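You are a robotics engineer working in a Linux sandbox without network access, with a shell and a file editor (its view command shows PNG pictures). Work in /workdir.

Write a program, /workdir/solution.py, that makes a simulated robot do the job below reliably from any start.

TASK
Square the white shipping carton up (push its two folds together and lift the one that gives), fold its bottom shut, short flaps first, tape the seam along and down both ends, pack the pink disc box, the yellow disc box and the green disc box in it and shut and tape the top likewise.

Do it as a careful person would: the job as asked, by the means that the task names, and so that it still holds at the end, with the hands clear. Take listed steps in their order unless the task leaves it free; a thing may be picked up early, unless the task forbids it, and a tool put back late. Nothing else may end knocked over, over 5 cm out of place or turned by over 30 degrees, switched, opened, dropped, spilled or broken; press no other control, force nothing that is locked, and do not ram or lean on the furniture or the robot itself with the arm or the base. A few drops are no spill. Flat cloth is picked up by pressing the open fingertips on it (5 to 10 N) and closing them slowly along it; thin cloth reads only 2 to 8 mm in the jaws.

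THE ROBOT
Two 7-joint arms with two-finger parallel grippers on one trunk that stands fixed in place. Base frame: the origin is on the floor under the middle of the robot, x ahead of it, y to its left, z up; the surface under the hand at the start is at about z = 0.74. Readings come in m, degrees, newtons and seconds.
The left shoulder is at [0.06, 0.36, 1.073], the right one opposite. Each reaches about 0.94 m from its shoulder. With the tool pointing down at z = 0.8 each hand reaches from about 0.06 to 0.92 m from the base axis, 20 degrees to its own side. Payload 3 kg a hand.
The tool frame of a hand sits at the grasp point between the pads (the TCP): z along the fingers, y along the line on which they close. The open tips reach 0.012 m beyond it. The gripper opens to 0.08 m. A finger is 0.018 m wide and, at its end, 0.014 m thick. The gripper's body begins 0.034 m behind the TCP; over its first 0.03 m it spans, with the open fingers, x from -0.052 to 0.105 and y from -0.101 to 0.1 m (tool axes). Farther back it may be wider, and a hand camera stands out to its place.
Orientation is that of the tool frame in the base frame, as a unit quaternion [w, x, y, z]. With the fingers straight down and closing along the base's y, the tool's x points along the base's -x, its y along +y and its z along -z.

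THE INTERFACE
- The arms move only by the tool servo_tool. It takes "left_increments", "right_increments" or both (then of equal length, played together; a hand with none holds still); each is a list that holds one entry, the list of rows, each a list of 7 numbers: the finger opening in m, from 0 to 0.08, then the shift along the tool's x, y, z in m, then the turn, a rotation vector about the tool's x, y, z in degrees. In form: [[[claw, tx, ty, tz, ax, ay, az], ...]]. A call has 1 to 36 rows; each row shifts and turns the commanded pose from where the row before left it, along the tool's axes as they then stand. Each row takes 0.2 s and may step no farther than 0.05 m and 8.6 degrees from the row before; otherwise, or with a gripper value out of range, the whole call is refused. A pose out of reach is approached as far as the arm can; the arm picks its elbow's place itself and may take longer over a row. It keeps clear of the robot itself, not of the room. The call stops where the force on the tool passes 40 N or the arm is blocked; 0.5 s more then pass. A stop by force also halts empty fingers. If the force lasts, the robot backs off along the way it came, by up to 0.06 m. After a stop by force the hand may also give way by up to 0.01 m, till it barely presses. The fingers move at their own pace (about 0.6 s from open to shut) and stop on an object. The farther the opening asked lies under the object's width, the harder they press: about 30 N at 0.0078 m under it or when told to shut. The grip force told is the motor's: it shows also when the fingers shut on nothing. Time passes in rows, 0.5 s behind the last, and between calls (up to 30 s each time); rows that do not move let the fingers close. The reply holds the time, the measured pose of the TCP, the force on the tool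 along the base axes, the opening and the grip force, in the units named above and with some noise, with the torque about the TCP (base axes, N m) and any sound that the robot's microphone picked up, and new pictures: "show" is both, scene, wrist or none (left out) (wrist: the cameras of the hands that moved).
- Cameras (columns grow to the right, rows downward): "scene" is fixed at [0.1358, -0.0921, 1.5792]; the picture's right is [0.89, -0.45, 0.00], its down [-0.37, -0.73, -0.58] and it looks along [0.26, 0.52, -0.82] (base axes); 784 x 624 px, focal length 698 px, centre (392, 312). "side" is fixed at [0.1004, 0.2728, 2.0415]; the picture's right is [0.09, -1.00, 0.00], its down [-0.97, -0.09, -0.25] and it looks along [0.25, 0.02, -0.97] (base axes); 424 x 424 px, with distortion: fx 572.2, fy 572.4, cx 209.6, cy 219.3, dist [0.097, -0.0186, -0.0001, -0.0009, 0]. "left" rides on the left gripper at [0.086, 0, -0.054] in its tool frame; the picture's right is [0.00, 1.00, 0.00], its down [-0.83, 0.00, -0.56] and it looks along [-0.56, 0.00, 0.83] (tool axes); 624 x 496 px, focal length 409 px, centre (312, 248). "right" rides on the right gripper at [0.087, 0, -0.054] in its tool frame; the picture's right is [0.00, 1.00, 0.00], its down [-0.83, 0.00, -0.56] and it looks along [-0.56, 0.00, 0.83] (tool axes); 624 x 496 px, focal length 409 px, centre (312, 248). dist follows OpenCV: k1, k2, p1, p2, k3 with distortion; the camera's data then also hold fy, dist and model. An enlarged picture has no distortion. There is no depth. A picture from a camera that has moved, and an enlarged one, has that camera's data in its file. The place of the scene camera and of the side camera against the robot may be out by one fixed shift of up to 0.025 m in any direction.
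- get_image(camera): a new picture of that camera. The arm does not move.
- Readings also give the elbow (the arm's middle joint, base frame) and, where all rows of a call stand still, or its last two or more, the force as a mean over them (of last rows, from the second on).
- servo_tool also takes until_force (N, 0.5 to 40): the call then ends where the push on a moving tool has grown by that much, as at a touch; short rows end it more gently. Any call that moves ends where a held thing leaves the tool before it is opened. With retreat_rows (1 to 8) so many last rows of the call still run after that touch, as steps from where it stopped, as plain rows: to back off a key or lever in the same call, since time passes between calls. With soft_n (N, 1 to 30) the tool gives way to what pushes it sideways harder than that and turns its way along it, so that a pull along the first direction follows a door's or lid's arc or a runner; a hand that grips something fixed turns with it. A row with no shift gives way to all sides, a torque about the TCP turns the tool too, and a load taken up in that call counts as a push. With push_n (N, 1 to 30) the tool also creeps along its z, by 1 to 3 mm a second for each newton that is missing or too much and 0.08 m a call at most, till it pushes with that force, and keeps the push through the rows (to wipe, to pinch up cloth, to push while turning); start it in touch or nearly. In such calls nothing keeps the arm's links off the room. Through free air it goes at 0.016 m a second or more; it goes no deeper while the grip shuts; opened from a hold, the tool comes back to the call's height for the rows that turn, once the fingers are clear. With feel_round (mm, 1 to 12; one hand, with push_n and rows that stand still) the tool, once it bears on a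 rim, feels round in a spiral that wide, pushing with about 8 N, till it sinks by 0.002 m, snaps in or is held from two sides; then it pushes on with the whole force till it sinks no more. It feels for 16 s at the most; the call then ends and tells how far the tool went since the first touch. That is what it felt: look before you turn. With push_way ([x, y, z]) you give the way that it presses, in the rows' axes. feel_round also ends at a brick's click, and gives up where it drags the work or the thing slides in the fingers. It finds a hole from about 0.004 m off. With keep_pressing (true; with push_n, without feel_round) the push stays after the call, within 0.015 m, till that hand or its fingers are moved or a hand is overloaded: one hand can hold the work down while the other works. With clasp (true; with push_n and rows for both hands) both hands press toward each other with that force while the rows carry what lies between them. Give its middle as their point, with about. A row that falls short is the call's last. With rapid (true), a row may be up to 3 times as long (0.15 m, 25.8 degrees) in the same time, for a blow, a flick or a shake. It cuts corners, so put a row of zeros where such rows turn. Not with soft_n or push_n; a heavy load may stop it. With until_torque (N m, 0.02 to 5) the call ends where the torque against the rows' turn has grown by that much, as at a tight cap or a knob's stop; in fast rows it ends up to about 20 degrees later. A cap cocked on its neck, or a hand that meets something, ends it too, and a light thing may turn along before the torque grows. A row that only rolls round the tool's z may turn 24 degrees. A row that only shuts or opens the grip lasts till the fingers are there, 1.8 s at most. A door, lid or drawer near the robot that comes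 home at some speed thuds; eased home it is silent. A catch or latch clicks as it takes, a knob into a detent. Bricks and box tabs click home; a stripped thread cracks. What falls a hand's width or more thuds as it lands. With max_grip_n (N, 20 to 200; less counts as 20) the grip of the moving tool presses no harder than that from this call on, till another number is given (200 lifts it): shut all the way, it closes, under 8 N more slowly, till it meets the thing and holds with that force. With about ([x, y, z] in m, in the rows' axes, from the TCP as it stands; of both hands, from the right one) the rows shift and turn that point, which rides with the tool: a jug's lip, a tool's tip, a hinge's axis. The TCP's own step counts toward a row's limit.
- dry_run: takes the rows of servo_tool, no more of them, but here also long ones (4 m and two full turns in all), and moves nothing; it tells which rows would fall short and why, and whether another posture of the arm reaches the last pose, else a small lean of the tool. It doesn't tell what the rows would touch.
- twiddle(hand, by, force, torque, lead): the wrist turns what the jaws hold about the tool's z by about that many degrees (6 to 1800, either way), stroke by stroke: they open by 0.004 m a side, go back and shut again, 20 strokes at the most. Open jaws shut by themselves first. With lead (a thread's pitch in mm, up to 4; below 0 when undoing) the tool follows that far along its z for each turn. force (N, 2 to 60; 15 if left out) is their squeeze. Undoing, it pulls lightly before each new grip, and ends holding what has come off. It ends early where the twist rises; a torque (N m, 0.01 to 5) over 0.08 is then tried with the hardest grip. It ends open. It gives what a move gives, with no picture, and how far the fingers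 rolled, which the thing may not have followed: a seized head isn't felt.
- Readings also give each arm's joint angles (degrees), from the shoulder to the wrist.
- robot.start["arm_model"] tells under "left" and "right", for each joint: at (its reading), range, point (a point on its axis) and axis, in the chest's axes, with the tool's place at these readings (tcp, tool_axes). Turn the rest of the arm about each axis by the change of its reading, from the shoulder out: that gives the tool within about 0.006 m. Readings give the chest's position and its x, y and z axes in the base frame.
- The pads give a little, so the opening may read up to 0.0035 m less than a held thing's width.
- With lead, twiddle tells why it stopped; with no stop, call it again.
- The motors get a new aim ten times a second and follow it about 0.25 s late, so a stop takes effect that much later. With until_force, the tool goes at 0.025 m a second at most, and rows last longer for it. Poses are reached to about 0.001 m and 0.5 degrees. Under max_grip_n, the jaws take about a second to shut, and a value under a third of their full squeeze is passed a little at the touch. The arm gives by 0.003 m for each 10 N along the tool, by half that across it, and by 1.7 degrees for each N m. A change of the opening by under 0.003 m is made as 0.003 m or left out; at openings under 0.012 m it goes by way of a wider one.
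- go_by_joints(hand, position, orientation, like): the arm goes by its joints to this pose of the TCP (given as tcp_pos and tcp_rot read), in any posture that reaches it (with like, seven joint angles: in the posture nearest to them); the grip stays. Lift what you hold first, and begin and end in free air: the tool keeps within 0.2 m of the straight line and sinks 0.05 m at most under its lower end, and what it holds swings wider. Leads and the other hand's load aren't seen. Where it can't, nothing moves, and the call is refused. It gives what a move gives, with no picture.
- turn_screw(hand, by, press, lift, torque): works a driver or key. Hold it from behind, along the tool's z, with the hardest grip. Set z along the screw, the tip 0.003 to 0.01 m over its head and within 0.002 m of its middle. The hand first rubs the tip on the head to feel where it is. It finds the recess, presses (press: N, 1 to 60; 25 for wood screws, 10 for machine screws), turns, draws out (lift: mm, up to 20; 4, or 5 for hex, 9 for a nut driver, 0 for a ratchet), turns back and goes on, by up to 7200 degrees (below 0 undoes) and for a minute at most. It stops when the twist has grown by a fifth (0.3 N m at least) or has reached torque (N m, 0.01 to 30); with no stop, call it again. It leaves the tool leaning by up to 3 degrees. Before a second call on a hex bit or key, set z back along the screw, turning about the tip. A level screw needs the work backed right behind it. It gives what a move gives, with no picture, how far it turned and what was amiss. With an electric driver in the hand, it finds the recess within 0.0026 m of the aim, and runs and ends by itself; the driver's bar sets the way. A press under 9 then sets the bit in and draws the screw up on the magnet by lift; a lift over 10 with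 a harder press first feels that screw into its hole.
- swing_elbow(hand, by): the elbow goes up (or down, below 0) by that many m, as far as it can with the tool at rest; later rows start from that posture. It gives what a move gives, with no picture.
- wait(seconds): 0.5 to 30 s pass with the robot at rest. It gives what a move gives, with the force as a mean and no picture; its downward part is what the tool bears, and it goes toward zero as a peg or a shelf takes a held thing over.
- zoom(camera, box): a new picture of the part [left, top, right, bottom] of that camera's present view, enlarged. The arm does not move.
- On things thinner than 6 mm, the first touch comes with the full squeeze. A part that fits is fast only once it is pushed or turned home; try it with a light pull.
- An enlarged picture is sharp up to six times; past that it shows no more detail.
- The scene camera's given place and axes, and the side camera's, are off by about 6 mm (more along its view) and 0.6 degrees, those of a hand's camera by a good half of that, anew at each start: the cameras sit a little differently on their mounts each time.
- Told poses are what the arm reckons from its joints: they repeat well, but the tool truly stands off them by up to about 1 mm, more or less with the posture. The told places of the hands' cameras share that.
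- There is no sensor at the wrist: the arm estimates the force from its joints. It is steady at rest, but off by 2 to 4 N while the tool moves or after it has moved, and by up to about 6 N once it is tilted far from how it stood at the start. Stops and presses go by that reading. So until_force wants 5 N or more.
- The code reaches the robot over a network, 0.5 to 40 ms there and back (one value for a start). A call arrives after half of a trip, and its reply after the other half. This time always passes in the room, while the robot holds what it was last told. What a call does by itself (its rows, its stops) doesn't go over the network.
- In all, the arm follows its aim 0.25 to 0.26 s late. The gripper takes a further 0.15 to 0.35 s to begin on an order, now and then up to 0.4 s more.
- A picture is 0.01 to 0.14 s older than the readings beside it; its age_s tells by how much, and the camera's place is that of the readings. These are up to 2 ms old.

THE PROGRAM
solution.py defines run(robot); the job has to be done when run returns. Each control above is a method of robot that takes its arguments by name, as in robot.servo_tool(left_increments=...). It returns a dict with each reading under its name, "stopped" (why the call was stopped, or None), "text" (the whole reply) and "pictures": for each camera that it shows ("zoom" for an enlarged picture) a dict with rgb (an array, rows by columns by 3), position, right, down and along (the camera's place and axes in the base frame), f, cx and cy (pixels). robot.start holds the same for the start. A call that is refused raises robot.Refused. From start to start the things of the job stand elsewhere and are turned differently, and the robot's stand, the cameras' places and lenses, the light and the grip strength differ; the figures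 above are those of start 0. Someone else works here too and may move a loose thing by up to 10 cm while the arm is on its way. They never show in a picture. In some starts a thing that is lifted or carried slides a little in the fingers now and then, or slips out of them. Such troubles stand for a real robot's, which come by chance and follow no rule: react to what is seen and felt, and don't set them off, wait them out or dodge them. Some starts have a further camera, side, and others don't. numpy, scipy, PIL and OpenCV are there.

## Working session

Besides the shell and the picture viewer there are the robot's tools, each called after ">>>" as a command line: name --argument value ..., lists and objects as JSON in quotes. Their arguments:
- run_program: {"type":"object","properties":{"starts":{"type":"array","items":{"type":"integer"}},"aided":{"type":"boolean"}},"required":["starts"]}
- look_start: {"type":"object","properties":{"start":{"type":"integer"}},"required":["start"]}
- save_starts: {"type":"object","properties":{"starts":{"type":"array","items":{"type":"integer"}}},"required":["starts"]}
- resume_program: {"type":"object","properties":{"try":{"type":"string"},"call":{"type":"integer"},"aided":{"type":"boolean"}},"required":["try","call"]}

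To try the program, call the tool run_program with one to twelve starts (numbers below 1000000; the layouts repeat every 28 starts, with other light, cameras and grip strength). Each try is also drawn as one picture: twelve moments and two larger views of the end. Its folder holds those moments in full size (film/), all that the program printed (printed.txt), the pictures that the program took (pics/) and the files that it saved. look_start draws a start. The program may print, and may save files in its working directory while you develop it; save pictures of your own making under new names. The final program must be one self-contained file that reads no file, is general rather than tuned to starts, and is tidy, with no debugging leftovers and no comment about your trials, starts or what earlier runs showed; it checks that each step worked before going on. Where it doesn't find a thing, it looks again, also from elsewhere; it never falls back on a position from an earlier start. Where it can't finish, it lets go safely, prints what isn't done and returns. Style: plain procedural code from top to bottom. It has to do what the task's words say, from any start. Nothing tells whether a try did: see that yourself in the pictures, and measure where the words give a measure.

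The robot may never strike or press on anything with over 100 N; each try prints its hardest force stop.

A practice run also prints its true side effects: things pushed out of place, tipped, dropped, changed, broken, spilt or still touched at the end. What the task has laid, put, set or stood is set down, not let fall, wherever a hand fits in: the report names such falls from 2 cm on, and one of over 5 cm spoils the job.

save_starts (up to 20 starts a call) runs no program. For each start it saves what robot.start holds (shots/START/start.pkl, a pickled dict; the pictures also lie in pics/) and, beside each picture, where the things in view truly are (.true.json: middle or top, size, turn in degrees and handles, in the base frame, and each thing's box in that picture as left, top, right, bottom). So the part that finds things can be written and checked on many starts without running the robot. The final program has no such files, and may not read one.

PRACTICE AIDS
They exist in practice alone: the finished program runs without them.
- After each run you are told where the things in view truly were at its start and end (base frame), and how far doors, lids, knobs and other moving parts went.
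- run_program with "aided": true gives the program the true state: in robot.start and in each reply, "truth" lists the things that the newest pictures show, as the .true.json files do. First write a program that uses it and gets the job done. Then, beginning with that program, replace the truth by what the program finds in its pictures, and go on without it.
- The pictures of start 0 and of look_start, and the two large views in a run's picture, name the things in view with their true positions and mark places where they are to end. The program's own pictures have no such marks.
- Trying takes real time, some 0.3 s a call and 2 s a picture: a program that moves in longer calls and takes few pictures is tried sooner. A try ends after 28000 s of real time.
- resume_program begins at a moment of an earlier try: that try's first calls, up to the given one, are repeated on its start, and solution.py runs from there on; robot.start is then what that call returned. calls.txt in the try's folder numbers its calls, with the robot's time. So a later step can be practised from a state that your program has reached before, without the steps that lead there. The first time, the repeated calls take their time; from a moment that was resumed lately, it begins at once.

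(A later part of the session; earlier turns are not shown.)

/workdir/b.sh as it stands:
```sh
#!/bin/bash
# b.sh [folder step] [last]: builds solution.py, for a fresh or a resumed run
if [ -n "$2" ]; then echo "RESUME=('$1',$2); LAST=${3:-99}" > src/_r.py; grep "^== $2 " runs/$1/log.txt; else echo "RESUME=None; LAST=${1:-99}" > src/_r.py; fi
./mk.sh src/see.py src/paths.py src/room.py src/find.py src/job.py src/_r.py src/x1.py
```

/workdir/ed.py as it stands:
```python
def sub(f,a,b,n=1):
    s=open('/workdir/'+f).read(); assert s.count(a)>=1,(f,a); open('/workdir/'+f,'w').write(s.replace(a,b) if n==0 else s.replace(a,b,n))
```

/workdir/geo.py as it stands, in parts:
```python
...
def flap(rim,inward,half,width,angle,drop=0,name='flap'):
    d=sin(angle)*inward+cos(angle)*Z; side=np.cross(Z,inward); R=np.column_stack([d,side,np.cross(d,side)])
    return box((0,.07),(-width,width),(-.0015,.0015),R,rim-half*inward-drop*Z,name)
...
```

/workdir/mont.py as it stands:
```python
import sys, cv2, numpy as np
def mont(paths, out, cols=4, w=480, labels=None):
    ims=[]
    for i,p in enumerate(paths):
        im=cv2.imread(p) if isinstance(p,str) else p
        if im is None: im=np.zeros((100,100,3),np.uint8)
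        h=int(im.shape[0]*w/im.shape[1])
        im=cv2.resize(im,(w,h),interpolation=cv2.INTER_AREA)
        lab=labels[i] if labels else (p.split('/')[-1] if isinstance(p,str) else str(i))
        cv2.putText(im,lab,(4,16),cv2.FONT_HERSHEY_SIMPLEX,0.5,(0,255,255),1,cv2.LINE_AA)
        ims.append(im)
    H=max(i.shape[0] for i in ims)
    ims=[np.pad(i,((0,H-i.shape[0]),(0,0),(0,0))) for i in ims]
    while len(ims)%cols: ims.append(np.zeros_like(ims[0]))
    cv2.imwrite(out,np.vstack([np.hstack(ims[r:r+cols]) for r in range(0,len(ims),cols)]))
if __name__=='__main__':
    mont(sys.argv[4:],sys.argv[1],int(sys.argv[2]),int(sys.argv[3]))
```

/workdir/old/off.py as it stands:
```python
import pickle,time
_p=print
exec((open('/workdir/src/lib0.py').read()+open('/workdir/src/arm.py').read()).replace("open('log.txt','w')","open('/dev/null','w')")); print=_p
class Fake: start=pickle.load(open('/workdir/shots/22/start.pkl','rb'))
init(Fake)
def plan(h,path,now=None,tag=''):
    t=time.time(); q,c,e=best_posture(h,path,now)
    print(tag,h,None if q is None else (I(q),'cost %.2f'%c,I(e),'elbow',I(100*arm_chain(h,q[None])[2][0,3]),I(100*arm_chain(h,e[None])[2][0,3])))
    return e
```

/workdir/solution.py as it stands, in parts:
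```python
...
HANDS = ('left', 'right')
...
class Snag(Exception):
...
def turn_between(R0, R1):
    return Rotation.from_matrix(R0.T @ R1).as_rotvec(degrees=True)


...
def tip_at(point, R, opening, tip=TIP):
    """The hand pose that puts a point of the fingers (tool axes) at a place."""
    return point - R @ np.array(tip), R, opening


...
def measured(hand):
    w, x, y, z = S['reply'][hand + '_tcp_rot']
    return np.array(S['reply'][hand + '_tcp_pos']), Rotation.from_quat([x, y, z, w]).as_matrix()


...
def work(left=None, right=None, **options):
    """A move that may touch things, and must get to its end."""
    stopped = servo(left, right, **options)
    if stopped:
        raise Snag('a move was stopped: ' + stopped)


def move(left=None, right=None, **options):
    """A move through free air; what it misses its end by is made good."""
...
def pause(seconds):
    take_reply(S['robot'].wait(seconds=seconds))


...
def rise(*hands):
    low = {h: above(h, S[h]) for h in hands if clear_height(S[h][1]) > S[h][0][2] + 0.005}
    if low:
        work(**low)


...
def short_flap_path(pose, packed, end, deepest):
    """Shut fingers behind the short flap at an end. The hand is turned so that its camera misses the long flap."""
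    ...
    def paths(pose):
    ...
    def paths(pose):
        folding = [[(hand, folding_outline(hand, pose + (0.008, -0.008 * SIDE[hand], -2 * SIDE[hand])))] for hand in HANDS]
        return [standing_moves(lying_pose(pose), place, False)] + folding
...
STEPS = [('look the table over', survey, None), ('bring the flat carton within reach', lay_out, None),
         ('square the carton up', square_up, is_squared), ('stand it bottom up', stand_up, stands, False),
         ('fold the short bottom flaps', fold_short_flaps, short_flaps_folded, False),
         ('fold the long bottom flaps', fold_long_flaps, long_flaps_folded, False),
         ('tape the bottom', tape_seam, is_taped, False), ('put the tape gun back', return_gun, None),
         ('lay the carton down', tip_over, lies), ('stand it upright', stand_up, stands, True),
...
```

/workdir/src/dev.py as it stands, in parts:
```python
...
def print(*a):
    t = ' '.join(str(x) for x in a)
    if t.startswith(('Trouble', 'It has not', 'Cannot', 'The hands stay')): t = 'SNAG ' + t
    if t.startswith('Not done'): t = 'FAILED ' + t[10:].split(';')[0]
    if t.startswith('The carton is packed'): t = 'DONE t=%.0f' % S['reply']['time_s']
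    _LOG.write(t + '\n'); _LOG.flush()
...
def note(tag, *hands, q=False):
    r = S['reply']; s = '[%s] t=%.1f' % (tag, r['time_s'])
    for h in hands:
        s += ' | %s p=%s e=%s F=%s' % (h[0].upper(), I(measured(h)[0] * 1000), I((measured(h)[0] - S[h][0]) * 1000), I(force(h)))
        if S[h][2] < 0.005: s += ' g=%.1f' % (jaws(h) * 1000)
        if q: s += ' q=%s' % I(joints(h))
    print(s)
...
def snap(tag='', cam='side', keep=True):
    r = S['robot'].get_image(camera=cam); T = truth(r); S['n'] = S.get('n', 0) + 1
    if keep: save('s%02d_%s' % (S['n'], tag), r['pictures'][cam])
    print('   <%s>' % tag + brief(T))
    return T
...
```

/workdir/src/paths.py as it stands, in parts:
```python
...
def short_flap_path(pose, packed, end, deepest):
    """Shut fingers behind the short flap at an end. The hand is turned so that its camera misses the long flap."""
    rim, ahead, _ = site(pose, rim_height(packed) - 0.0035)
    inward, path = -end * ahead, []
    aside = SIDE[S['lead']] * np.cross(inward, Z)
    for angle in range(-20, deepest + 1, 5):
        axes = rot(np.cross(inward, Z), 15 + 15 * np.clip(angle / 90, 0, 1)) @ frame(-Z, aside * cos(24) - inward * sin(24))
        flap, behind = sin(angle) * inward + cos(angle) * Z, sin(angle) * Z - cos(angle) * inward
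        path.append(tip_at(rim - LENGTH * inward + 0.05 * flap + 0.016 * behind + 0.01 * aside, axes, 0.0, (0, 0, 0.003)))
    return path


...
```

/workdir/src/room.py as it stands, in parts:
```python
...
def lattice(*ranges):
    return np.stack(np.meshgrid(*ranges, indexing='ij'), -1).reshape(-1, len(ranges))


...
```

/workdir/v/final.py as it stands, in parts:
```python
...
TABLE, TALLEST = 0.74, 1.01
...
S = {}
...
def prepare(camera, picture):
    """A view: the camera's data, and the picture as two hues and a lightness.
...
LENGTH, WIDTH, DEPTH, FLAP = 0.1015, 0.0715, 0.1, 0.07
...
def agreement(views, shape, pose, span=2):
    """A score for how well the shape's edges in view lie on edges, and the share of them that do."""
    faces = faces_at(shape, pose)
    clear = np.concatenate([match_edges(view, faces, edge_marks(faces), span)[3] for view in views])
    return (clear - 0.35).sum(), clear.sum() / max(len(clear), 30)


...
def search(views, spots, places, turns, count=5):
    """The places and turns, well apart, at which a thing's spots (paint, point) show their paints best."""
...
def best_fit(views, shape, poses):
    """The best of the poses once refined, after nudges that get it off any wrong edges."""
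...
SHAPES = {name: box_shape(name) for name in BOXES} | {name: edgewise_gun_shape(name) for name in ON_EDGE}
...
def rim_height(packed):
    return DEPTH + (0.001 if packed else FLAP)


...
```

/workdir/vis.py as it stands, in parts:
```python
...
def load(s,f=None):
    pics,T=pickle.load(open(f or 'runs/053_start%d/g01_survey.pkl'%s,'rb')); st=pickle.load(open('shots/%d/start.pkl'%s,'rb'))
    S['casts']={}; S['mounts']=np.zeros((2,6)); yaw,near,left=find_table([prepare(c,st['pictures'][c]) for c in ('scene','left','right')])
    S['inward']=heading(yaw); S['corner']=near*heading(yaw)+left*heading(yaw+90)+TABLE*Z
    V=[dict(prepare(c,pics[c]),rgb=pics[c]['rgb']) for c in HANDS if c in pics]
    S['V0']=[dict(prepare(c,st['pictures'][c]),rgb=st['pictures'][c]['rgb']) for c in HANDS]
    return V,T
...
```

View /workdir/v/a.png

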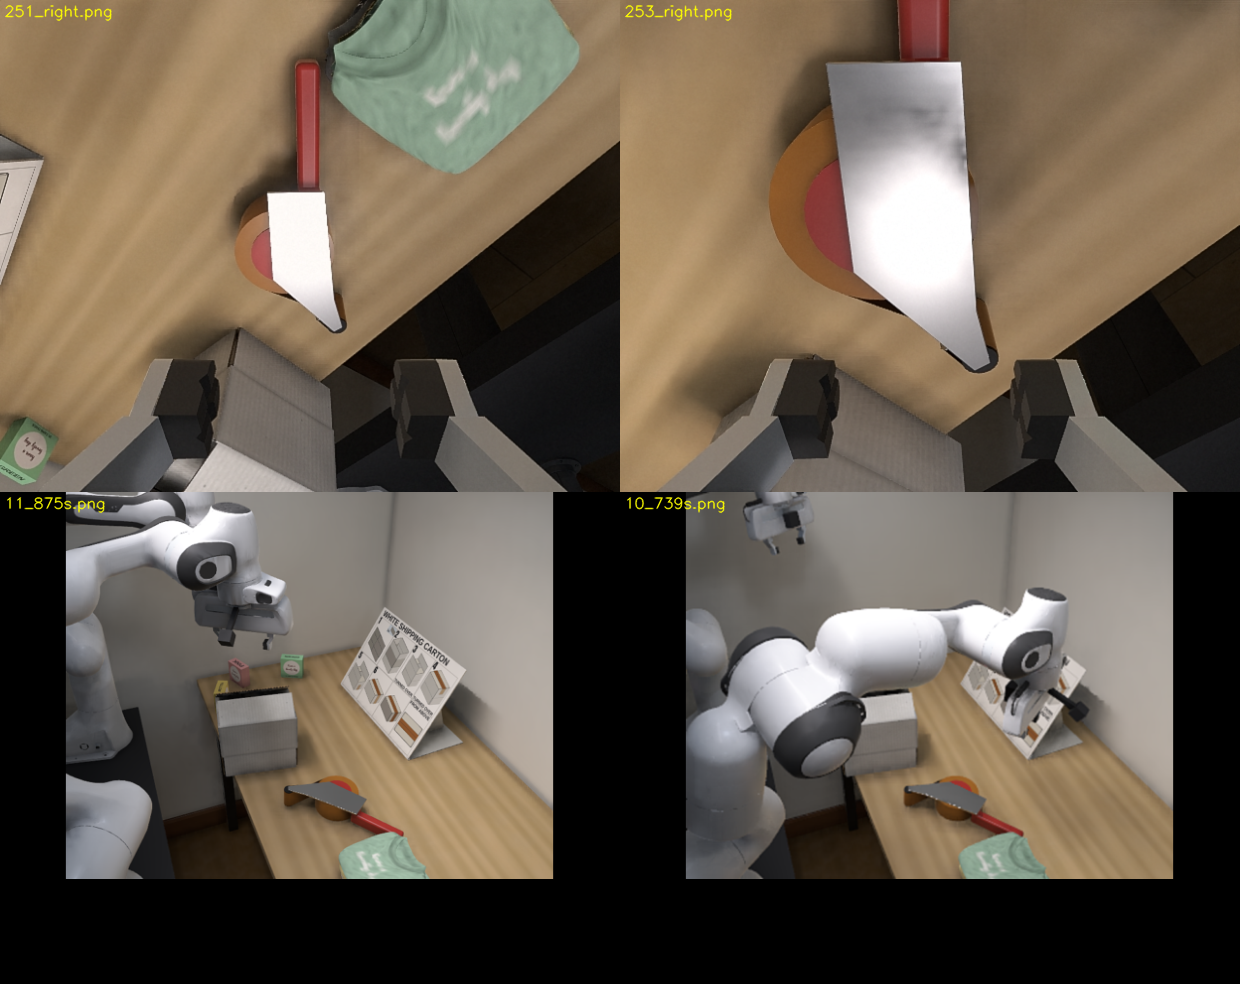

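```bash
cd /workdir; ls runs/*_start*/state15.pkl | while read f; do s=$(echo $f | sed 's/.*start\([0-9]*\).*/\1/'); m=$((s%28)); if [ $m = 8 -o $m = 25 ]; then d=$(dirname $f); echo $d $m $(grep -m1 "   work" $d/log.txt | cut -c1-60) $(grep -A3 "== 14" $d/log.txt | grep -m1 again | cut -c1-50) $(grep -A3 "== 15" $d/log.txt | grep reach | cut -c1-25); fi; done | tail -14; cat geo.py | head -70
```

```text
runs/096_start64 8 work 627,-269,-12 7.9+1.7 n=28 gaps 43,67,157,37,22 0.2,0 again stancart 625,-271,-11,-2,1,1,-58,-55 q0.59
runs/118_start92 8 work 628,-268,-12 8.0+1.7 n=28 gaps 43,67,157,37,22 0.2,0 again stancart 627,-265,-12,-3,0,1,-55,-56 q0.53
runs/123_start148 8 work 629,-269,-12 8.0+1.7 n=28 gaps 43,67,156,37,22 0.2,0 again stancart 628,-269,-12,-2,1,1,-58,-57 q0.60
runs/130_start165 25 work 627,-295,-6 7.5+1.7 n=31 gaps 115,63,114,21,47 0.1,0 again stancart 626,-299,-7,-2,1,0,-58,-57 q0.52
runs/130_start176 8 work 627,-269,-12 8.0+1.7 n=27 gaps 43,67,155,36,21 0.2,0 again stancart 625,-268,-12,-2,2,1,-58,-58 q0.59
import numpy as np, itertools
from off import load
g,_=load(quiet=True); globals().update({k:v for k,v in g.items() if k not in ('print',)})
def box(x,y,z,R=np.eye(3),t=np.zeros(3),name=''):
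    lo,hi=np.array([x,y,z]).T; return (t+R@((lo+hi)/2),R,(hi-lo)/2,name)
def hand(pose,fingers=True):
    p,R,o=pose
    b=[((-.021,.021),(-.102,.102),(-.064,-.034),'body'),((-.03,.03),(-.1,.1),(-.1,-.064),'body2'),((-.052,-.02),(-.022,.022),(-.08,-.045),'block'),
       ((.075,.111),(-.019,.019),(-.085,-.05),'cam'),((.03,.09),(-.008,.008),(-.115,-.075),'stalk'),((-.045,.045),(-.045,.045),(-.29,-.1),'link')]
    if fingers: b+=[((-.009,.009),(o/2,o/2+.014),(-.034,.012),'f1'),((-.009,.009),(-o/2-.014,-o/2),(-.034,.012),'f2')]
    return [box(x,y,z,R,p,n) for x,y,z,n in b]
U=np.array([v for v in itertools.product(np.linspace(-1,1,11),repeat=3) if sum(abs(np.array(v))==1)>=2])
def pts(b): return b[0]+(U*b[2])@b[1].T
def sd(P,b):
    q=np.abs((P-b[0])@b[1])-b[2]; return np.linalg.norm(np.maximum(q,0),axis=1)+np.minimum(q.max(1),0)
def sat(a,b):
    ax=np.vstack([a[1].T,b[1].T,np.cross(a[1].T[:,None],b[1].T[None]).reshape(-1,3)]); n=np.linalg.norm(ax,axis=1); ax=ax[n>1e-6]/n[n>1e-6,None]
    return (np.abs(ax@(a[0]-b[0]))-np.abs(ax@a[1])@a[2]-np.abs(ax@b[1])@b[2]).max()
def gap(A,B): return min((round(sat(a,b)*1000,1),a[3],b[3]) for a in A for b in B)
def flap(rim,inward,half,width,angle,drop=0,name='flap'):
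    d=sin(angle)*inward+cos(angle)*Z; side=np.cross(Z,inward); R=np.column_stack([d,side,np.cross(d,side)])
    return box((0,.07),(-width,width),(-.0015,.0015),R,rim-half*inward-drop*Z,name)
def walls(rim,ahead,h=0.1):
    R=np.column_stack([ahead,np.cross(Z,ahead),Z])
    return [box((-.103,.103),(s*.0715-.0015,s*.0715+.0015),(-h,0),R,rim,'long') for s in (1,-1)]+[box((s*.1015-.0015,s*.1015+.0015),(-.073,.073),(-h,-.0035),R,rim,'short') for s in (1,-1)]
from off import Fake
NB='col s1 s2 sh up el el f3 f2 b13 b6 b0 wr t245 t2 t15 hb hb hb cam tip'.split()
def fresh(start=22):
    f=Fake(g,start); begin(f); S['plans']=0; return f
def why(hand,track,other=None):
    low,high=np.array(S['arms'][hand]['range']).T; low[3]=25
    for k,q in enumerate(track):
        a=arm_balls(hand,q[None])[0]; m=np.minimum(q-low,high-q); w=S['wall'][1]-a@S['wall'][0]-BALL_RADII
        s='  %s %-30s lim q%d %2d wall %s %d low %d'%(hand[0],I(q),m.argmin()+1,m.min(),NB[w.argmin()],w.min()*1000,((a[:,2]-BALL_RADII)[:13].min()-TABLE)*1000)
        if other is not None:
            b=other[min(k,len(other)-1)]; G=np.linalg.norm(a[:,None]-b[None],axis=2)-BALL_RADII[:,None]-BALL_RADII; G[13:,13:]=1
            i,j=np.unravel_index(G.argmin(),G.shape); s+=' gap %s-%s %d'%(NB[i],NB[j],G.min()*1000)
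        print(s)
def best_pair(left,right,show=True):
    found=[]
    for way in plan('left',left,other_arm('left')+[0,-5,0])[:5]:
        found+=[(way[0]+s[0],way,s) for s in plan('right',right,arm_balls('left',way[1]))[:1]]
    if not found: return 99
    c,l,r=min(found,key=lambda e:e[0])
    if show: print('ranks %.1f %.1f'%(l[0],r[0])); why('left',l[1]); why('right',r[1],arm_balls('left',l[1]))
    return c
```

View /workdir/runs/141_start204/film.png

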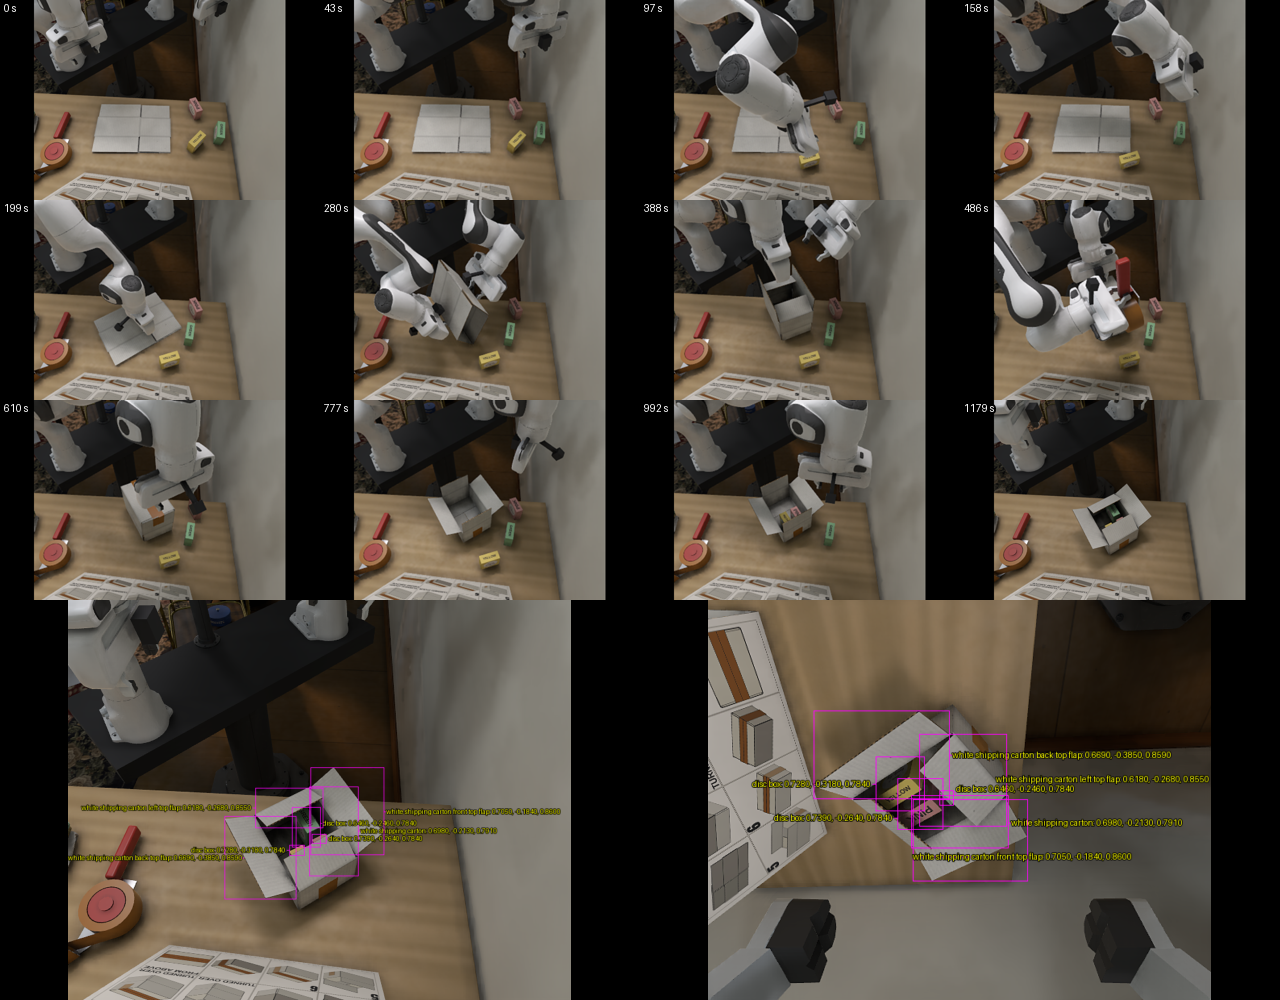

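```bash
cd /workdir; cat vis.py | head -30; cat > fr.py <<'EOF'
"""views of a final-build run: from fr import *; load_run(folder); views(n, m)"""
import os,sys,json,glob; os.environ['OMP_NUM_THREADS']='1'
from vis import *
for f in ('paths','room'): exec(open('src/%s.py'%f).read())
def pic(folder,name):
    d=json.load(open('runs/%s/pics/%s.json'%(folder,name))); d['rgb']=cv2.imread('runs/%s/pics/%s.png'%(folder,name))[:,:,::-1].copy(); return d
def names(folder): return sorted(os.path.basename(f)[:-4] for f in glob.glob('runs/%s/pics/*.png'%folder) if not f.endswith('side.png'))
def load_run(folder):
    S.update(casts={},mounts=np.zeros((2,6)),folder=folder,at={}); S['left']=(np.array([.4,0,1]),)
    return [view(n) for n in ('001_left','002_right','003_scene')]
def view(n):
    p=pic(S['folder'],n); return dict(prepare(n.split('_')[1],p),rgb=p['rgb'])
def I(v): return ','.join('%d' % round(x) for x in v)
EOF
python3 - <<'EOF'
from fr import *
f='141_start204'; load_run(f); N=names(f); print(' '.join(N))
pairs=[(a,b) for a,b in zip(N,N[1:]) if 'left' in a and 'right' in b and int(b[:3])==int(a[:3])+1]
for a,b in pairs:
    if int(a[:3])<100: continue
    V=[view(a),view(b)]; out=[]
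    for name,ang in (('standing sleeve',(5,5)),('standing carton',(0,-58))):
        p=best_fit(V,SHAPES[name],[np.r_[x,-.275,-12,0,ang[0],ang[0],ang[1],ang[1]] for x in (.62,.64,.66,.68)]); s=agreement(V,SHAPES[name],p)
        out.append((s[0],name,I(p[:4]*(1e3,1e3,1,1)),round(s[1],2)))
    print(a,max(out)[1:])
EOF
```

```text
import pickle,cv2,numpy as np,time,glob,json
from mont import mont
exec(open('src/core.py').read()); exec(open('src/see.py').read())
S['casts']={}
def I(v): return ','.join('%d' % round(x) for x in v)
from lay import things
def load(s,f=None):
    pics,T=pickle.load(open(f or 'runs/053_start%d/g01_survey.pkl'%s,'rb')); st=pickle.load(open('shots/%d/start.pkl'%s,'rb'))
    S['casts']={}; S['mounts']=np.zeros((2,6)); yaw,near,left=find_table([prepare(c,st['pictures'][c]) for c in ('scene','left','right')])
    S['inward']=heading(yaw); S['corner']=near*heading(yaw)+left*heading(yaw+90)+TABLE*Z
    V=[dict(prepare(c,pics[c]),rgb=pics[c]['rgb']) for c in HANDS if c in pics]
    S['V0']=[dict(prepare(c,st['pictures'][c]),rgb=st['pictures'][c]['rgb']) for c in HANDS]
    return V,T
def draw(V,items,k=1):
    out=[]
    for v in V:
        im=cv2.resize(v['rgb'][:,:,::-1].copy(),None,fx=k,fy=k,interpolation=cv2.INTER_CUBIC)
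        for shape,pose in items:
            F=faces_at(shape,pose); m=edge_marks(F); seen,n,px,c=match_edges(v,F,m,2); P=project(v,mark_points(F,m)[0][seen])
            for p,q in zip(P,c): cv2.circle(im,tuple(int(round(x)) for x in ((p+.5)*k-.5)*8),9,(255,0,0) if q>.4 else (0,0,255),-1,cv2.LINE_AA,3)
        out.append(im[::-1,::-1].copy())
    return out
000_left 000_right 000_scene 001_left 002_right 003_scene 008_left 009_right 013_right 017_right 021_right 023_right 036_right 040_right 043_right 050_right 056_right 068_right 072_left 073_right 084_left 085_right 091_left 092_right 110_left 111_right 114_left 115_right 127_left 128_right 134_left 135_right 146_left 147_right 152_left 153_right 170_left 171_right 172_left 173_right 178_left 183_right 191_right 245_left 246_right 250_right 270_left 271_right 275_left 276_right 288_left 289_right 294_left 295_right 304_left 305_right 309_right 312_right 316_right 318_right 329_right 332_right 335_right 339_right 341_right 352_right 355_right 358_right 360_right 369_left 377_left 378_right 382_right 384_right 386_right 394_left 402_left 403_right 406_right 410_right 413_right 415_right 425_right 428_right 430_right 432_right 439_left 448_left 449_right 453_left 454_right 464_left 465_right 473_left 474_right 482_left 483_right 491_left 492_right 500_left 501_right 510_left 511_right 519_left 520_right
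110_left ('standing carton', '619,-265,-10,-1', np.float64(0.21))
114_left ('standing carton', '629,-249,-11,0', np.float64(0.25))
127_left ('standing sleeve', '631,-266,-10,3', np.float64(0.37))
134_left ('standing sleeve', '629,-267,-11,3', np.float64(0.33))
146_left ('standing sleeve', '631,-265,-15,3', np.float64(0.33))
152_left ('standing carton', '625,-268,-16,3', np.float64(0.17))
170_left ('standing sleeve', '627,-263,-16,3', np.float64(0.3))
172_left ('standing sleeve', '627,-263,-16,3', np.float64(0.29))
245_left ('standing sleeve', '635,-265,-13,3', np.float64(0.33))
270_left ('standing carton', '613,-273,-11,-1', np.float64(0.13))
275_left ('standing carton', '703,-268,-12,0', np.float64(0.13))
288_left ('standing carton', '625,-270,-11,-4', np.float64(0.38))
294_left ('standing carton', '627,-270,-12,-3', np.float64(0.61))
304_left ('standing carton', '629,-269,-11,-3', np.float64(0.58))
377_left ('standing carton', '631,-272,-11,-3', np.float64(0.48))
402_left ('standing carton', '626,-266,-11,-3', np.float64(0.46))
448_left ('standing carton', '624,-263,-12,-3', np.float64(0.43))
453_left ('standing carton', '627,-266,-13,-3', np.float64(0.45))
464_left ('standing carton', '685,-282,-12,-3', np.float64(0.35))
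473_left ('standing carton', '688,-284,-12,-5', np.float64(0.35))
482_left ('standing carton', '685,-282,-12,-3', np.float64(0.34))
491_left ('standing carton', '685,-282,-12,-3', np.float64(0.35))
500_left ('standing carton', '685,-282,-12,-3', np.float64(0.35))
510_left ('standing carton', '684,-282,-12,-3', np.float64(0.34))
519_left ('standing carton', '685,-282,-12,-3', np.float64(0.35))
```

```bash
cd /workdir/runs/141_start204; python3 ../../mont.py /workdir/v/a.png 2 620 pics/453_left.png pics/454_right.png pics/464_left.png pics/465_right.png; awk '$2>1030 && $2<1110' calls.txt; python3 - <<'EOF'
import json
for n in ('448_left','449_right','453_left','454_right'): print(n,json.load(open('pics/%s.json'%n)))
EOF
cd /workdir; for d in runs/1[23]*_start*; do [ -f $d/log.txt ] && python3 - $d <<'EOF'
import sys,re
t=open(sys.argv[1]+'/log.txt').read()
m=re.search(r'== 14.*?again stancart (\S+).*?\[shorts\](.*?)\n.*?see stancart (\S+)',t,re.S)
if m:
    a=[int(x) for x in m.group(1).split(',')[:3]]; b=[int(x) for x in m.group(3).split(',')[:3]]
    d=[y-x for x,y in zip(a,b)]
    if abs(d[0])>14 or a[1]<-100: print(sys.argv[1],a,d,m.group(2))
EOF
done
```

```text
396 1034.6 s servo_tool
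397 1036.3 s servo_tool
398 1038.0 s servo_tool
399 1038.0 s get_image
400 1046.0 s servo_tool
401 1047.5 s servo_tool
402 1050.2 s servo_tool
403 1051.7 s servo_tool
404 1052.4 s servo_tool
405 1056.2 s servo_tool
406 1057.5 s servo_tool
407 1057.5 s get_image
408 1057.5 s get_image
409 1062.1 s servo_tool
410 1063.7 s servo_tool
411 1065.0 s servo_tool
412 1065.0 s get_image
413 1065.0 s get_image
414 1067.8 s servo_tool
415 1073.3 s servo_tool
416 1093.9 s wait
417 1097.6 s servo_tool
418 1099.4 s servo_tool
419 1101.1 s servo_tool
420 1103.4 s servo_tool
421 1105.2 s servo_tool
422 1105.2 s get_image
423 1105.2 s get_image
424 1109.5 s wait
448_left {'position': [0.5132, 0.0033, 1.2589], 'right': [0.9203, 0.3913, 0.0056], 'down': [0.3054, -0.7271, 0.6148], 'along': [0.2446, -0.5641, -0.7887], 'f': 408.6, 'cx': 312.0, 'cy': 248.0, 'age_s': 0.038}
449_right {'position': [0.4126, -0.4703, 1.2582], 'right': [-0.6899, 0.7239, -0.0009], 'down': [0.5678, 0.5419, 0.6197], 'along': [0.4491, 0.427, -0.7849], 'f': 408.6, 'cx': 312.0, 'cy': 248.0, 'age_s': 0.036}
453_left {'position': [0.4702, -0.135, 1.1376], 'right': [0.9507, 0.1992, 0.2376], 'down': [0.007, -0.78, 0.6257], 'along': [0.31, -0.5932, -0.743], 'f': 408.6, 'cx': 312.0, 'cy': 248.0, 'age_s': 0.029}
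454_right {'position': [0.7851, -0.3868, 1.1392], 'right': [-0.9497, -0.2074, 0.2348], 'down': [-0.0149, 0.7787, 0.6272], 'along': [-0.313, 0.5922, -0.7426], 'f': 408.6, 'cx': 312.0, 'cy': 248.0, 'age_s': 0.05}
runs/123_start148 [628, -269, -12] [0, -2, -2]  t=1016.1 | L p=581,-252,849 e=0,-2,2 F=-1,0,3 g=0.0 | R p=678,-291,849 e=1,0,2 F=1,0,2 g=0.0
runs/129_start139 [493, 115, 1] [-15, -4, 3]  t=975.0 | L p=547,126,852 e=4,0,5 F=5,0,11 g=0.0 | R p=442,104,848 e=0,1,1 F=-4,1,2 g=0.0
runs/130_start149 [526, 133, 1] [22, 1, 1]  t=1019.0 | L p=577,142,849 e=-1,-1,2 F=4,1,3 g=0.0 | R p=475,124,852 e=0,1,5 F=-4,1,8 g=0.0
runs/130_start165 [626, -299, -7] [0, -1, -2]  t=960.9 | L p=575,-285,849 e=-1,-2,2 F=-4,-1,4 g=0.0 | R p=676,-315,849 e=1,1,2 F=3,-1,3 g=0.0
runs/130_start176 [625, -268, -12] [3, -3, -1]  t=1100.4 | L p=577,-249,850 e=-1,0,3 F=-2,-1,2 g=0.0 | R p=674,-290,850 e=1,0,2 F=3,-2,4 g=0.0
```

View /workdir/v/a.png

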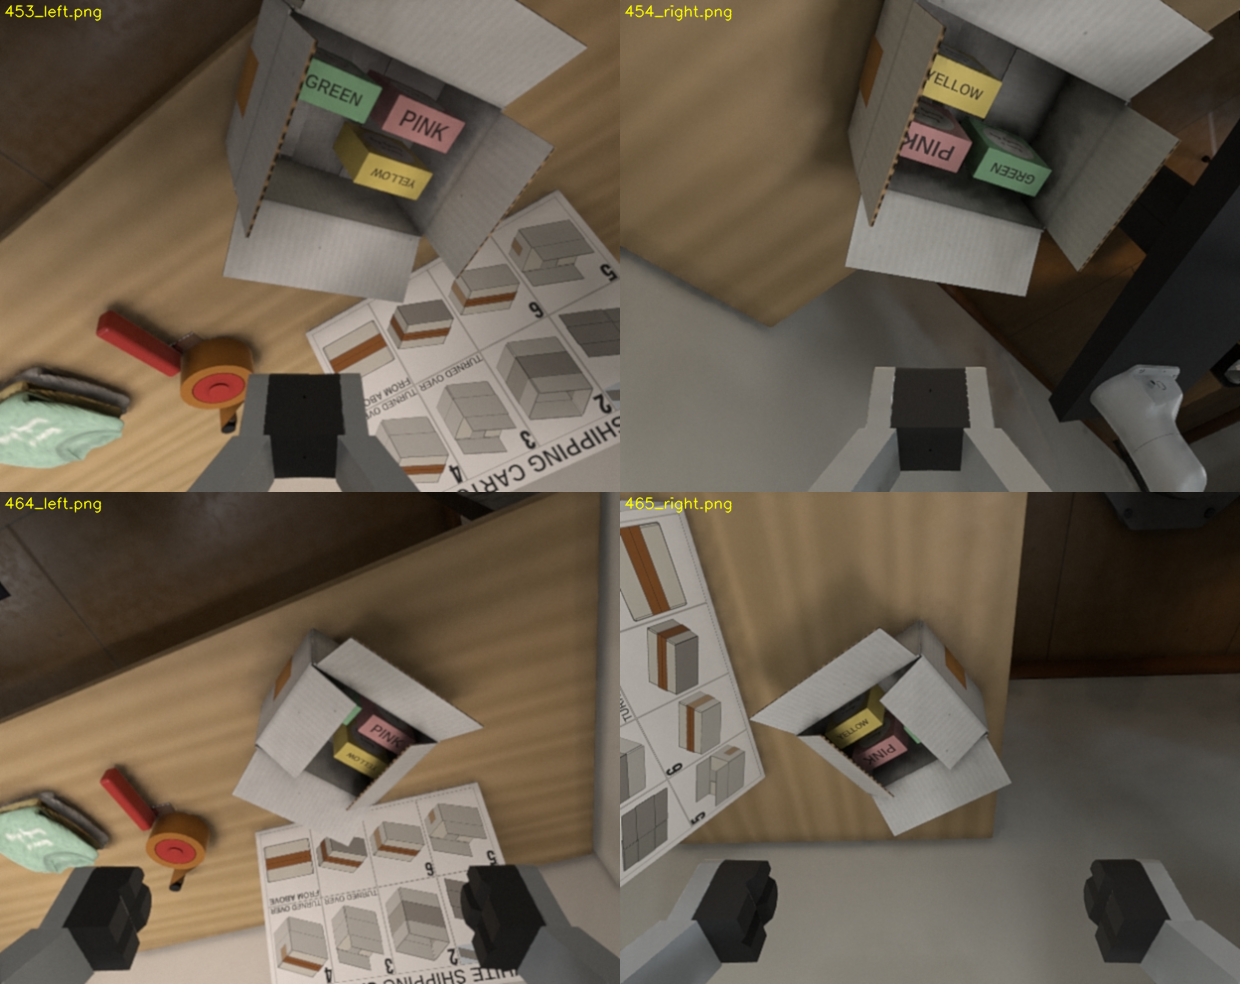

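```bash
cd /workdir; cat > src/x4.py <<'EOF'

def experiment():
    for h in HANDS: S[h] = measured(h) + (0.0,)
    mid = (S['left'][0] + S['right'][0]) / 2
    yaw = min(np.arange(-30, 10, 0.1), key=lambda y: np.linalg.norm(turn_between(short_flap_path(np.r_[mid[:2], y], True, 1, 100)[0][1], S['right'][1])))
    pose = np.r_[mid[:2], yaw]
    far, near = (short_flap_path(pose, True, end, 100) for end in (1, -1))
    left, right = near, far
    print('pose', I(pose * (1e3, 1e3, 1)), I((left[0][0] - S['left'][0]) * 1e3), I((right[0][0] - S['right'][0]) * 1e3))
    S['watch'] = ('C', 'boxes')
    snap('0', 'scene')
    move(left[0], right[0], step=0.02); note('0', 'left', 'right')
    for k in range(0, 25, 5):
        work(left[k:k + 5], right[k:k + 5]); note(str(k), 'left', 'right'); snap(str(k), 'scene')
    pause(20); snap('w', 'scene')
    work(left[:8:-1], right[:8:-1]); snap('b', 'scene')
    rise(*HANDS); snap('r', 'scene')
STEPS[14] = ('experiment', experiment, None)
EOF
./b.sh 130_start176 14 14; cat src/x4.py >> solution.py
```

```text
== 14 fold the short top flaps t=1082 call=421 g=62 cpu=315
```

>>> resume_program --try "141_start204" --call 413 --aided true

```text
start 204: the program ran to its end; ended at 1117 s after 28 calls; force stops 0; side effects: none; picture: runs/142_start204/film.png
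truly, at the start (base frame, m): white shipping carton middle [0.673, -0.295, 0.741], turned -132.0 degrees; disc box middle [0.757, -0.081, 0.778], turned 158.0 degrees; white shipping carton inside top [0.64, -0.265, 0.813], turned -132.0 degrees; disc box middle [0.874, -0.2, 0.778], turned 93.0 degrees; disc box middle [0.912, -0.094, 0.778], turned -53.0 degrees; white shipping carton right bottom flap middle [0.499, -0.366, 0.744], turned to -0.0 degrees (shut 90.0, open 0.0); white shipping carton back bottom flap middle [0.516, -0.342, 0.75], turned to 0.0 degrees (shut 90.0, open 0.0); white shipping carton right wall middle [0.559, -0.421, 0.744], turned to 2.0 degrees (shut 90.0, open 0.0); white shipping carton back wall middle [0.58, -0.399, 0.75], turned to 178.0 degrees (shut 90.0, open 0.0); white shipping carton front bottom flap middle [0.61, -0.238, 0.741], turned to 0.0 degrees (shut 90.0, open 0.0); white shipping carton back top flap middle [0.643, -0.456, 0.75], turned to 0.0 degrees (shut 90.0, open 0.0); white shipping carton left bottom flap middle [0.633, -0.218, 0.747], turned to 0.0 degrees (shut 90.0, open 0.0); red tape gun middle [0.492, -0.641, 0.769], turned -49.0 degrees; white shipping carton left wall middle [0.694, -0.273, 0.747], turned to 2.0 degrees (shut 90.0, open 0.0); white shipping carton front top flap middle [0.737, -0.353, 0.741], turned to 0.0 degrees (shut 90.0, open 0.0)
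truly, at the end (base frame, m): white shipping carton middle [0.663, -0.202, 0.791], turned -15.0 degrees; disc box middle [0.7, -0.255, 0.784], turned -15.0 degrees; disc box middle [0.686, -0.308, 0.784], turned 165.0 degrees; disc box middle [0.609, -0.231, 0.784], turned -15.0 degrees; white shipping carton back top flap middle [0.624, -0.371, 0.859], turned to -60.1 degrees (shut 90.0, open 0.0); white shipping carton front top flap middle [0.671, -0.172, 0.86], turned to -58.7 degrees (shut 90.0, open 0.0); white shipping carton left top flap middle [0.579, -0.252, 0.855], turned to 60.5 degrees (shut 90.0, open 0.0); white shipping carton right top flap middle [0.716, -0.291, 0.857], turned to 58.1 degrees (shut 90.0, open 0.0)
truly, parts that move: white shipping carton right bottom flap turns from 90 (shut) to 0 (open) degrees: -0 at the start, -0 to 106.9 on the way, 89.7 at the end; white shipping carton back bottom flap turns from 90 (shut) to 0 (open) degrees: 0 at the start, -1.7 to 90.3 on the way, 90 at the end; white shipping carton right wall turns from 90 (shut) to 0 (open) degrees: 2 at the start, 2 to 131.2 on the way, 87.3 at the end; white shipping carton back wall turns from 90 (shut) to 0 (open) degrees: 178 at the start, 48.8 to 178 on the way, 92.7 at the end; white shipping carton front bottom flap turns from 90 (shut) to 0 (open) degrees: 0 at the start, -1.5 to 90.3 on the way, 90 at the end; white shipping carton back top flap turns from 90 (shut) to 0 (open) degrees: 0 at the start, -110.3 to 2.7 on the way, -60.1 at the end; white shipping carton left bottom flap turns from 90 (shut) to 0 (open) degrees: 0 at the start, 0 to 108.4 on the way, 89.7 at the end; white shipping carton left wall turns from 90 (shut) to 0 (open) degrees: 2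 at the start, 2 to 131.2 on the way, 87.3 at the end
```

```bash
cd /workdir; cat runs/142_start204/log.txt | cut -c1-260 | tail -50
```

```text
== 14 experiment t=1065 call=421 g=62 cpu=1
pose 627,-261,-12 -1,0,-213 1,0,-214
   <0> ftf=-59 btf=-60 rw=87 lbf=90 rbf=90 fbf=90 bbf=90 | C 639,-193,791 yaw -13 tilt 90 | box 679,-245,784 yaw -13 tilt 0 | box 668,-298,784 yaw 167 tilt 0 | box 588,-224,784 yaw -13 tilt 0
[0] t=1068.5 | L p=498,-223,882 e=0,0,0 F=-2,1,2 g=0.0 | R p=756,-299,882 e=0,1,0 F=-1,1,-1 g=0.0
[0] t=1070.0 | L p=513,-226,889 e=0,0,-1 F=-3,1,1 g=0.0 | R p=741,-296,891 e=0,0,0 F=2,-1,-4 g=0.0
   <0> rtf=4 ltf=4 rw=87 ftf=-59 lbf=90 btf=-60 rbf=90 fbf=90 bbf=90 | C 639,-194,792 yaw -13 tilt 90 | box 679,-246,784 yaw -13 tilt 0 | box 668,-299,784 yaw 167 tilt 0 | box 587,-225,784 yaw -13 tilt 0
[5] t=1071.5 | L p=534,-231,891 e=-1,0,-1 F=-5,1,1 g=0.0 | R p=720,-293,893 e=1,-1,1 F=5,-1,-3 g=0.0
   <5> ltf=25 rtf=30 rw=87 ftf=-59 btf=-60 lbf=90 rbf=90 fbf=90 bbf=90 | C 642,-196,793 yaw -14 tilt 90 | box 681,-249,785 yaw -14 tilt 1 | box 668,-302,785 yaw 166 tilt 1 | box 589,-226,787 yaw -14 tilt 1
[10] t=1073.1 | L p=555,-235,885 e=-1,0,1 F=-5,0,4 g=0.0 | R p=699,-287,886 e=1,0,2 F=2,-1,-2 g=0.0
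   <10> ltf=32 rtf=56 rw=87 btf=-60 ftf=-59 rbf=90 lbf=90 bbf=90 fbf=90 | C 660,-201,791 yaw -15 tilt 90 | box 698,-254,784 yaw -15 tilt 0 | box 684,-307,784 yaw 165 tilt 0 | box 606,-230,784 yaw -15 tilt 0
[15] t=1074.6 | L p=571,-239,869 e=-1,0,1 F=-6,2,4 g=0.0 | R p=683,-284,870 e=1,0,1 F=2,0,0 g=0.0
   <15> ltf=58 rtf=77 rw=87 btf=-60 ftf=-59 lbf=90 rbf=90 bbf=90 fbf=90 | C 661,-201,791 yaw -15 tilt 90 | box 699,-254,784 yaw -15 tilt 0 | box 685,-307,784 yaw 165 tilt 0 | box 607,-231,784 yaw -15 tilt 0
[20] t=1076.2 | L p=578,-242,853 e=-1,-1,6 F=-6,2,10 g=0.0 | R p=675,-282,848 e=0,0,1 F=2,-1,0 g=0.0
   <20> ltf=102 rtf=98 rw=87 btf=-60 lbf=90 ftf=-59 rbf=90 bbf=90 fbf=90 | C 663,-202,791 yaw -15 tilt 90 | box 700,-255,784 yaw -15 tilt 0 | box 687,-308,784 yaw 165 tilt 0 | box 609,-232,784 yaw -15 tilt 0
   <w> ltf=102 rtf=98 rw=87 btf=-60 lbf=90 ftf=-59 rbf=90 bbf=90 fbf=90 | C 663,-202,791 yaw -15 tilt 90 | box 701,-255,784 yaw -15 tilt 0 | box 687,-308,784 yaw 165 tilt 0 | box 609,-232,784 yaw -15 tilt 0
   <b> rtf=58 ltf=60 rw=87 btf=-60 ftf=-59 rbf=90 lbf=90 bbf=90 fbf=90 | C 663,-202,791 yaw -15 tilt 90 | box 700,-255,784 yaw -15 tilt 0 | box 686,-308,784 yaw 165 tilt 0 | box 609,-231,784 yaw -15 tilt 0
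   <r> rtf=58 ltf=60 btf=-60 ftf=-59 rw=87 rbf=90 lbf=90 bbf=90 fbf=90 | C 663,-202,791 yaw -15 tilt 90 | box 700,-255,784 yaw -15 tilt 0 | box 686,-308,784 yaw 165 tilt 0 | box 609,-231,784 yaw -15 tilt 0
FAILED fold the long top flaps
```

```bash
cd /workdir; cat > t64.py <<'EOF'
from vis import *
for f in ('paths','room'): exec(open('src/%s.py'%f).read())
S['lead']='left'
P=short_flap_path(np.array([0,0,0.]),True,-1,100); hinge=np.array([-LENGTH,0,TABLE+rim_height(True)-.0035])
for k,(p,R,_) in enumerate(P):
    C=p+lattice((-.009,.009),(-.014,.014),(.012,-.01))@R.T-hinge
    r=np.hypot(C[:,0],C[:,2]); a=np.degrees(np.arctan2(C[:,0],C[:,2]))+np.degrees(.0015/r); j=np.where(r<.071,a,-99).argmax()
    print(-20+5*k,'flap %.0f r %.1f corner %d'%(a[j],r[j]*1e3,j), 'hidden beyond edge %.0f'%a.max() if a.max()>a[j] else '')
EOF
python3 t64.py
```

```text
-20 flap -17 r 61.5 corner 1 
-15 flap -12 r 41.0 corner 0 
-10 flap -6 r 42.5 corner 0 
-5 flap -1 r 44.0 corner 0 
0 flap 5 r 45.6 corner 0 
5 flap 10 r 47.5 corner 0 
10 flap 15 r 49.4 corner 0 
15 flap 20 r 51.3 corner 0 
20 flap 24 r 53.2 corner 0 
25 flap 29 r 55.0 corner 0 
30 flap 33 r 56.8 corner 0 
35 flap 37 r 58.6 corner 0 
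40 flap 41 r 60.2 corner 0 
45 flap 45 r 61.8 corner 0 
50 flap 49 r 63.2 corner 0 
55 flap 53 r 64.6 corner 0 
60 flap 56 r 65.8 corner 0 
65 flap 60 r 67.0 corner 0 
70 flap 64 r 35.1 corner 6 
75 flap 72 r 36.1 corner 6 
80 flap 79 r 37.3 corner 6 
85 flap 86 r 38.7 corner 6 
90 flap 92 r 40.3 corner 6 
95 flap 98 r 41.7 corner 6 
100 flap 104 r 43.2 corner 6 
```

```bash
cd /workdir; python3 - <<'EOF'
from ed import sub
sub('src/paths.py','''    """Shut fingers behind the short flap at an end. The hand is turned so that its camera misses the long flap."""
''','''    """Shut fingers behind the short flap at an end. The hand is turned so that its camera misses the long flap.
    The fingertip slides toward the crease while it pushes, which keeps the carton down on the table."""
''')
sub('src/paths.py','''        path.append(tip_at(rim - LENGTH * inward + 0.05 * flap + 0.016 * behind + 0.01 * aside, axes, 0.0, (0, 0, 0.003)))
''','''        lever = np.interp(angle, (0, 60, 80), (0.066, 0.042, 0.05))
        path.append(tip_at(rim - LENGTH * inward + lever * flap + 0.016 * behind + 0.01 * aside, axes, 0.0, (0, 0, 0.003)))
''')
EOF
python3 t64.py | tr '\n' ';'; ./b.sh 130_start176 14 14; cat src/x4.py >> solution.py
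```

```text
-20 flap -19 r 55.6 corner 0 hidden beyond edge -18;-15 flap -13 r 57.0 corner 0 ;-10 flap -7 r 58.5 corner 0 ;-5 flap -2 r 60.0 corner 0 ;0 flap 3 r 61.6 corner 0 ;5 flap 9 r 61.5 corner 0 ;10 flap 14 r 61.4 corner 0 ;15 flap 19 r 61.3 corner 0 ;20 flap 24 r 61.2 corner 0 ;25 flap 28 r 61.0 corner 0 ;30 flap 33 r 60.8 corner 0 ;35 flap 37 r 60.6 corner 0 ;40 flap 41 r 60.2 corner 0 ;45 flap 45 r 59.8 corner 0 ;50 flap 49 r 59.2 corner 0 ;55 flap 52 r 58.6 corner 0 ;60 flap 56 r 57.9 corner 0 ;65 flap 60 r 61.0 corner 0 ;70 flap 63 r 64.0 corner 0 ;75 flap 71 r 34.1 corner 6 ;80 flap 79 r 37.3 corner 6 ;85 flap 86 r 38.7 corner 6 ;90 flap 92 r 40.3 corner 6 ;95 flap 98 r 41.7 corner 6 ;100 flap 104 r 43.2 corner 6 ;== 14 fold the short top flaps t=1082 call=421 g=62 cpu=315
```

>>> resume_program --try "141_start204" --call 413 --aided true

```text
start 204: the program ran to its end; ended at 1117 s after 28 calls; force stops 0; side effects: none; picture: runs/143_start204/film.png
truly, at the start (base frame, m): white shipping carton middle [0.673, -0.295, 0.741], turned -132.0 degrees; disc box middle [0.757, -0.081, 0.778], turned 158.0 degrees; white shipping carton inside top [0.64, -0.265, 0.813], turned -132.0 degrees; disc box middle [0.874, -0.2, 0.778], turned 93.0 degrees; disc box middle [0.912, -0.094, 0.778], turned -53.0 degrees; white shipping carton right bottom flap middle [0.499, -0.366, 0.744], turned to -0.0 degrees (shut 90.0, open 0.0); white shipping carton back bottom flap middle [0.516, -0.342, 0.75], turned to 0.0 degrees (shut 90.0, open 0.0); white shipping carton right wall middle [0.559, -0.421, 0.744], turned to 2.0 degrees (shut 90.0, open 0.0); white shipping carton back wall middle [0.58, -0.399, 0.75], turned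 to 178.0 degrees (shut 90.0, open 0.0); white shipping carton front bottom flap middle [0.61, -0.238, 0.741], turned to 0.0 degrees (shut 90.0, open 0.0); white shipping carton back top flap middle [0.643, -0.456, 0.75], turned to 0.0 degrees (shut 90.0, open 0.0); white shipping carton left bottom flap middle [0.633, -0.218, 0.747], turned to 0.0 degrees (shut 90.0, open 0.0); red tape gun middle [0.492, -0.641, 0.769], turned -49.0 degrees; white shipping carton left wall middle [0.694, -0.273, 0.747], turned to 2.0 degrees (shut 90.0, open 0.0); white shipping carton front top flap middle [0.737, -0.353, 0.741], turned to 0.0 degrees (shut 90.0, open 0.0)
truly, at the end (base frame, m): white shipping carton middle [0.638, -0.194, 0.791], turned -12.0 degrees; disc box middle [0.679, -0.245, 0.784], turned -12.0 degrees; disc box middle [0.668, -0.299, 0.784], turned 168.0 degrees; disc box middle [0.587, -0.226, 0.784], turned -13.0 degrees; white shipping carton front top flap middle [0.645, -0.164, 0.86], turned to -58.7 degrees (shut 90.0, open 0.0); white shipping carton back top flap middle [0.608, -0.365, 0.859], turned to -60.2 degrees (shut 90.0, open 0.0); white shipping carton left top flap middle [0.558, -0.248, 0.855], turned to 60.5 degrees (shut 90.0, open 0.0); white shipping carton right top flap middle [0.696, -0.281, 0.856], turned to 59.8 degrees (shut 90.0, open 0.0); white shipping carton back wall middle [0.615, -0.335, 0.791], turned to 92.8 degrees (shut 90.0, open 0.0)
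truly, parts that move: white shipping carton right bottom flap turns from 90 (shut) to 0 (open) degrees: -0 at the start, -0 to 89.7 on the way, 89.7 at the end; white shipping carton back bottom flap turns from 90 (shut) to 0 (open) degrees: 0 at the start, 0 to 90 on the way, 90 at the end; white shipping carton right wall turns from 90 (shut) to 0 (open) degrees: 2 at the start, 2 to 87.2 on the way, 87.2 at the end; white shipping carton back wall turns from 90 (shut) to 0 (open) degrees: 178 at the start, 92.8 to 178 on the way, 92.8 at the end; white shipping carton front bottom flap turns from 90 (shut) to 0 (open) degrees: 0 at the start, 0 to 90 on the way, 90 at the end; white shipping carton back top flap turns from 90 (shut) to 0 (open) degrees: 0 at the start, -60.2 to 0 on the way, -60.2 at the end; white shipping carton left bottom flap turns from 90 (shut) to 0 (open) degrees: 0 at the start, 0 to 89.7 on the way, 89.7 at the end; white shipping carton left wall turns from 90 (shut) to 0 (open) degrees: 2 at the start, 2 to 87.2 on the way, 87.2 at the end
```

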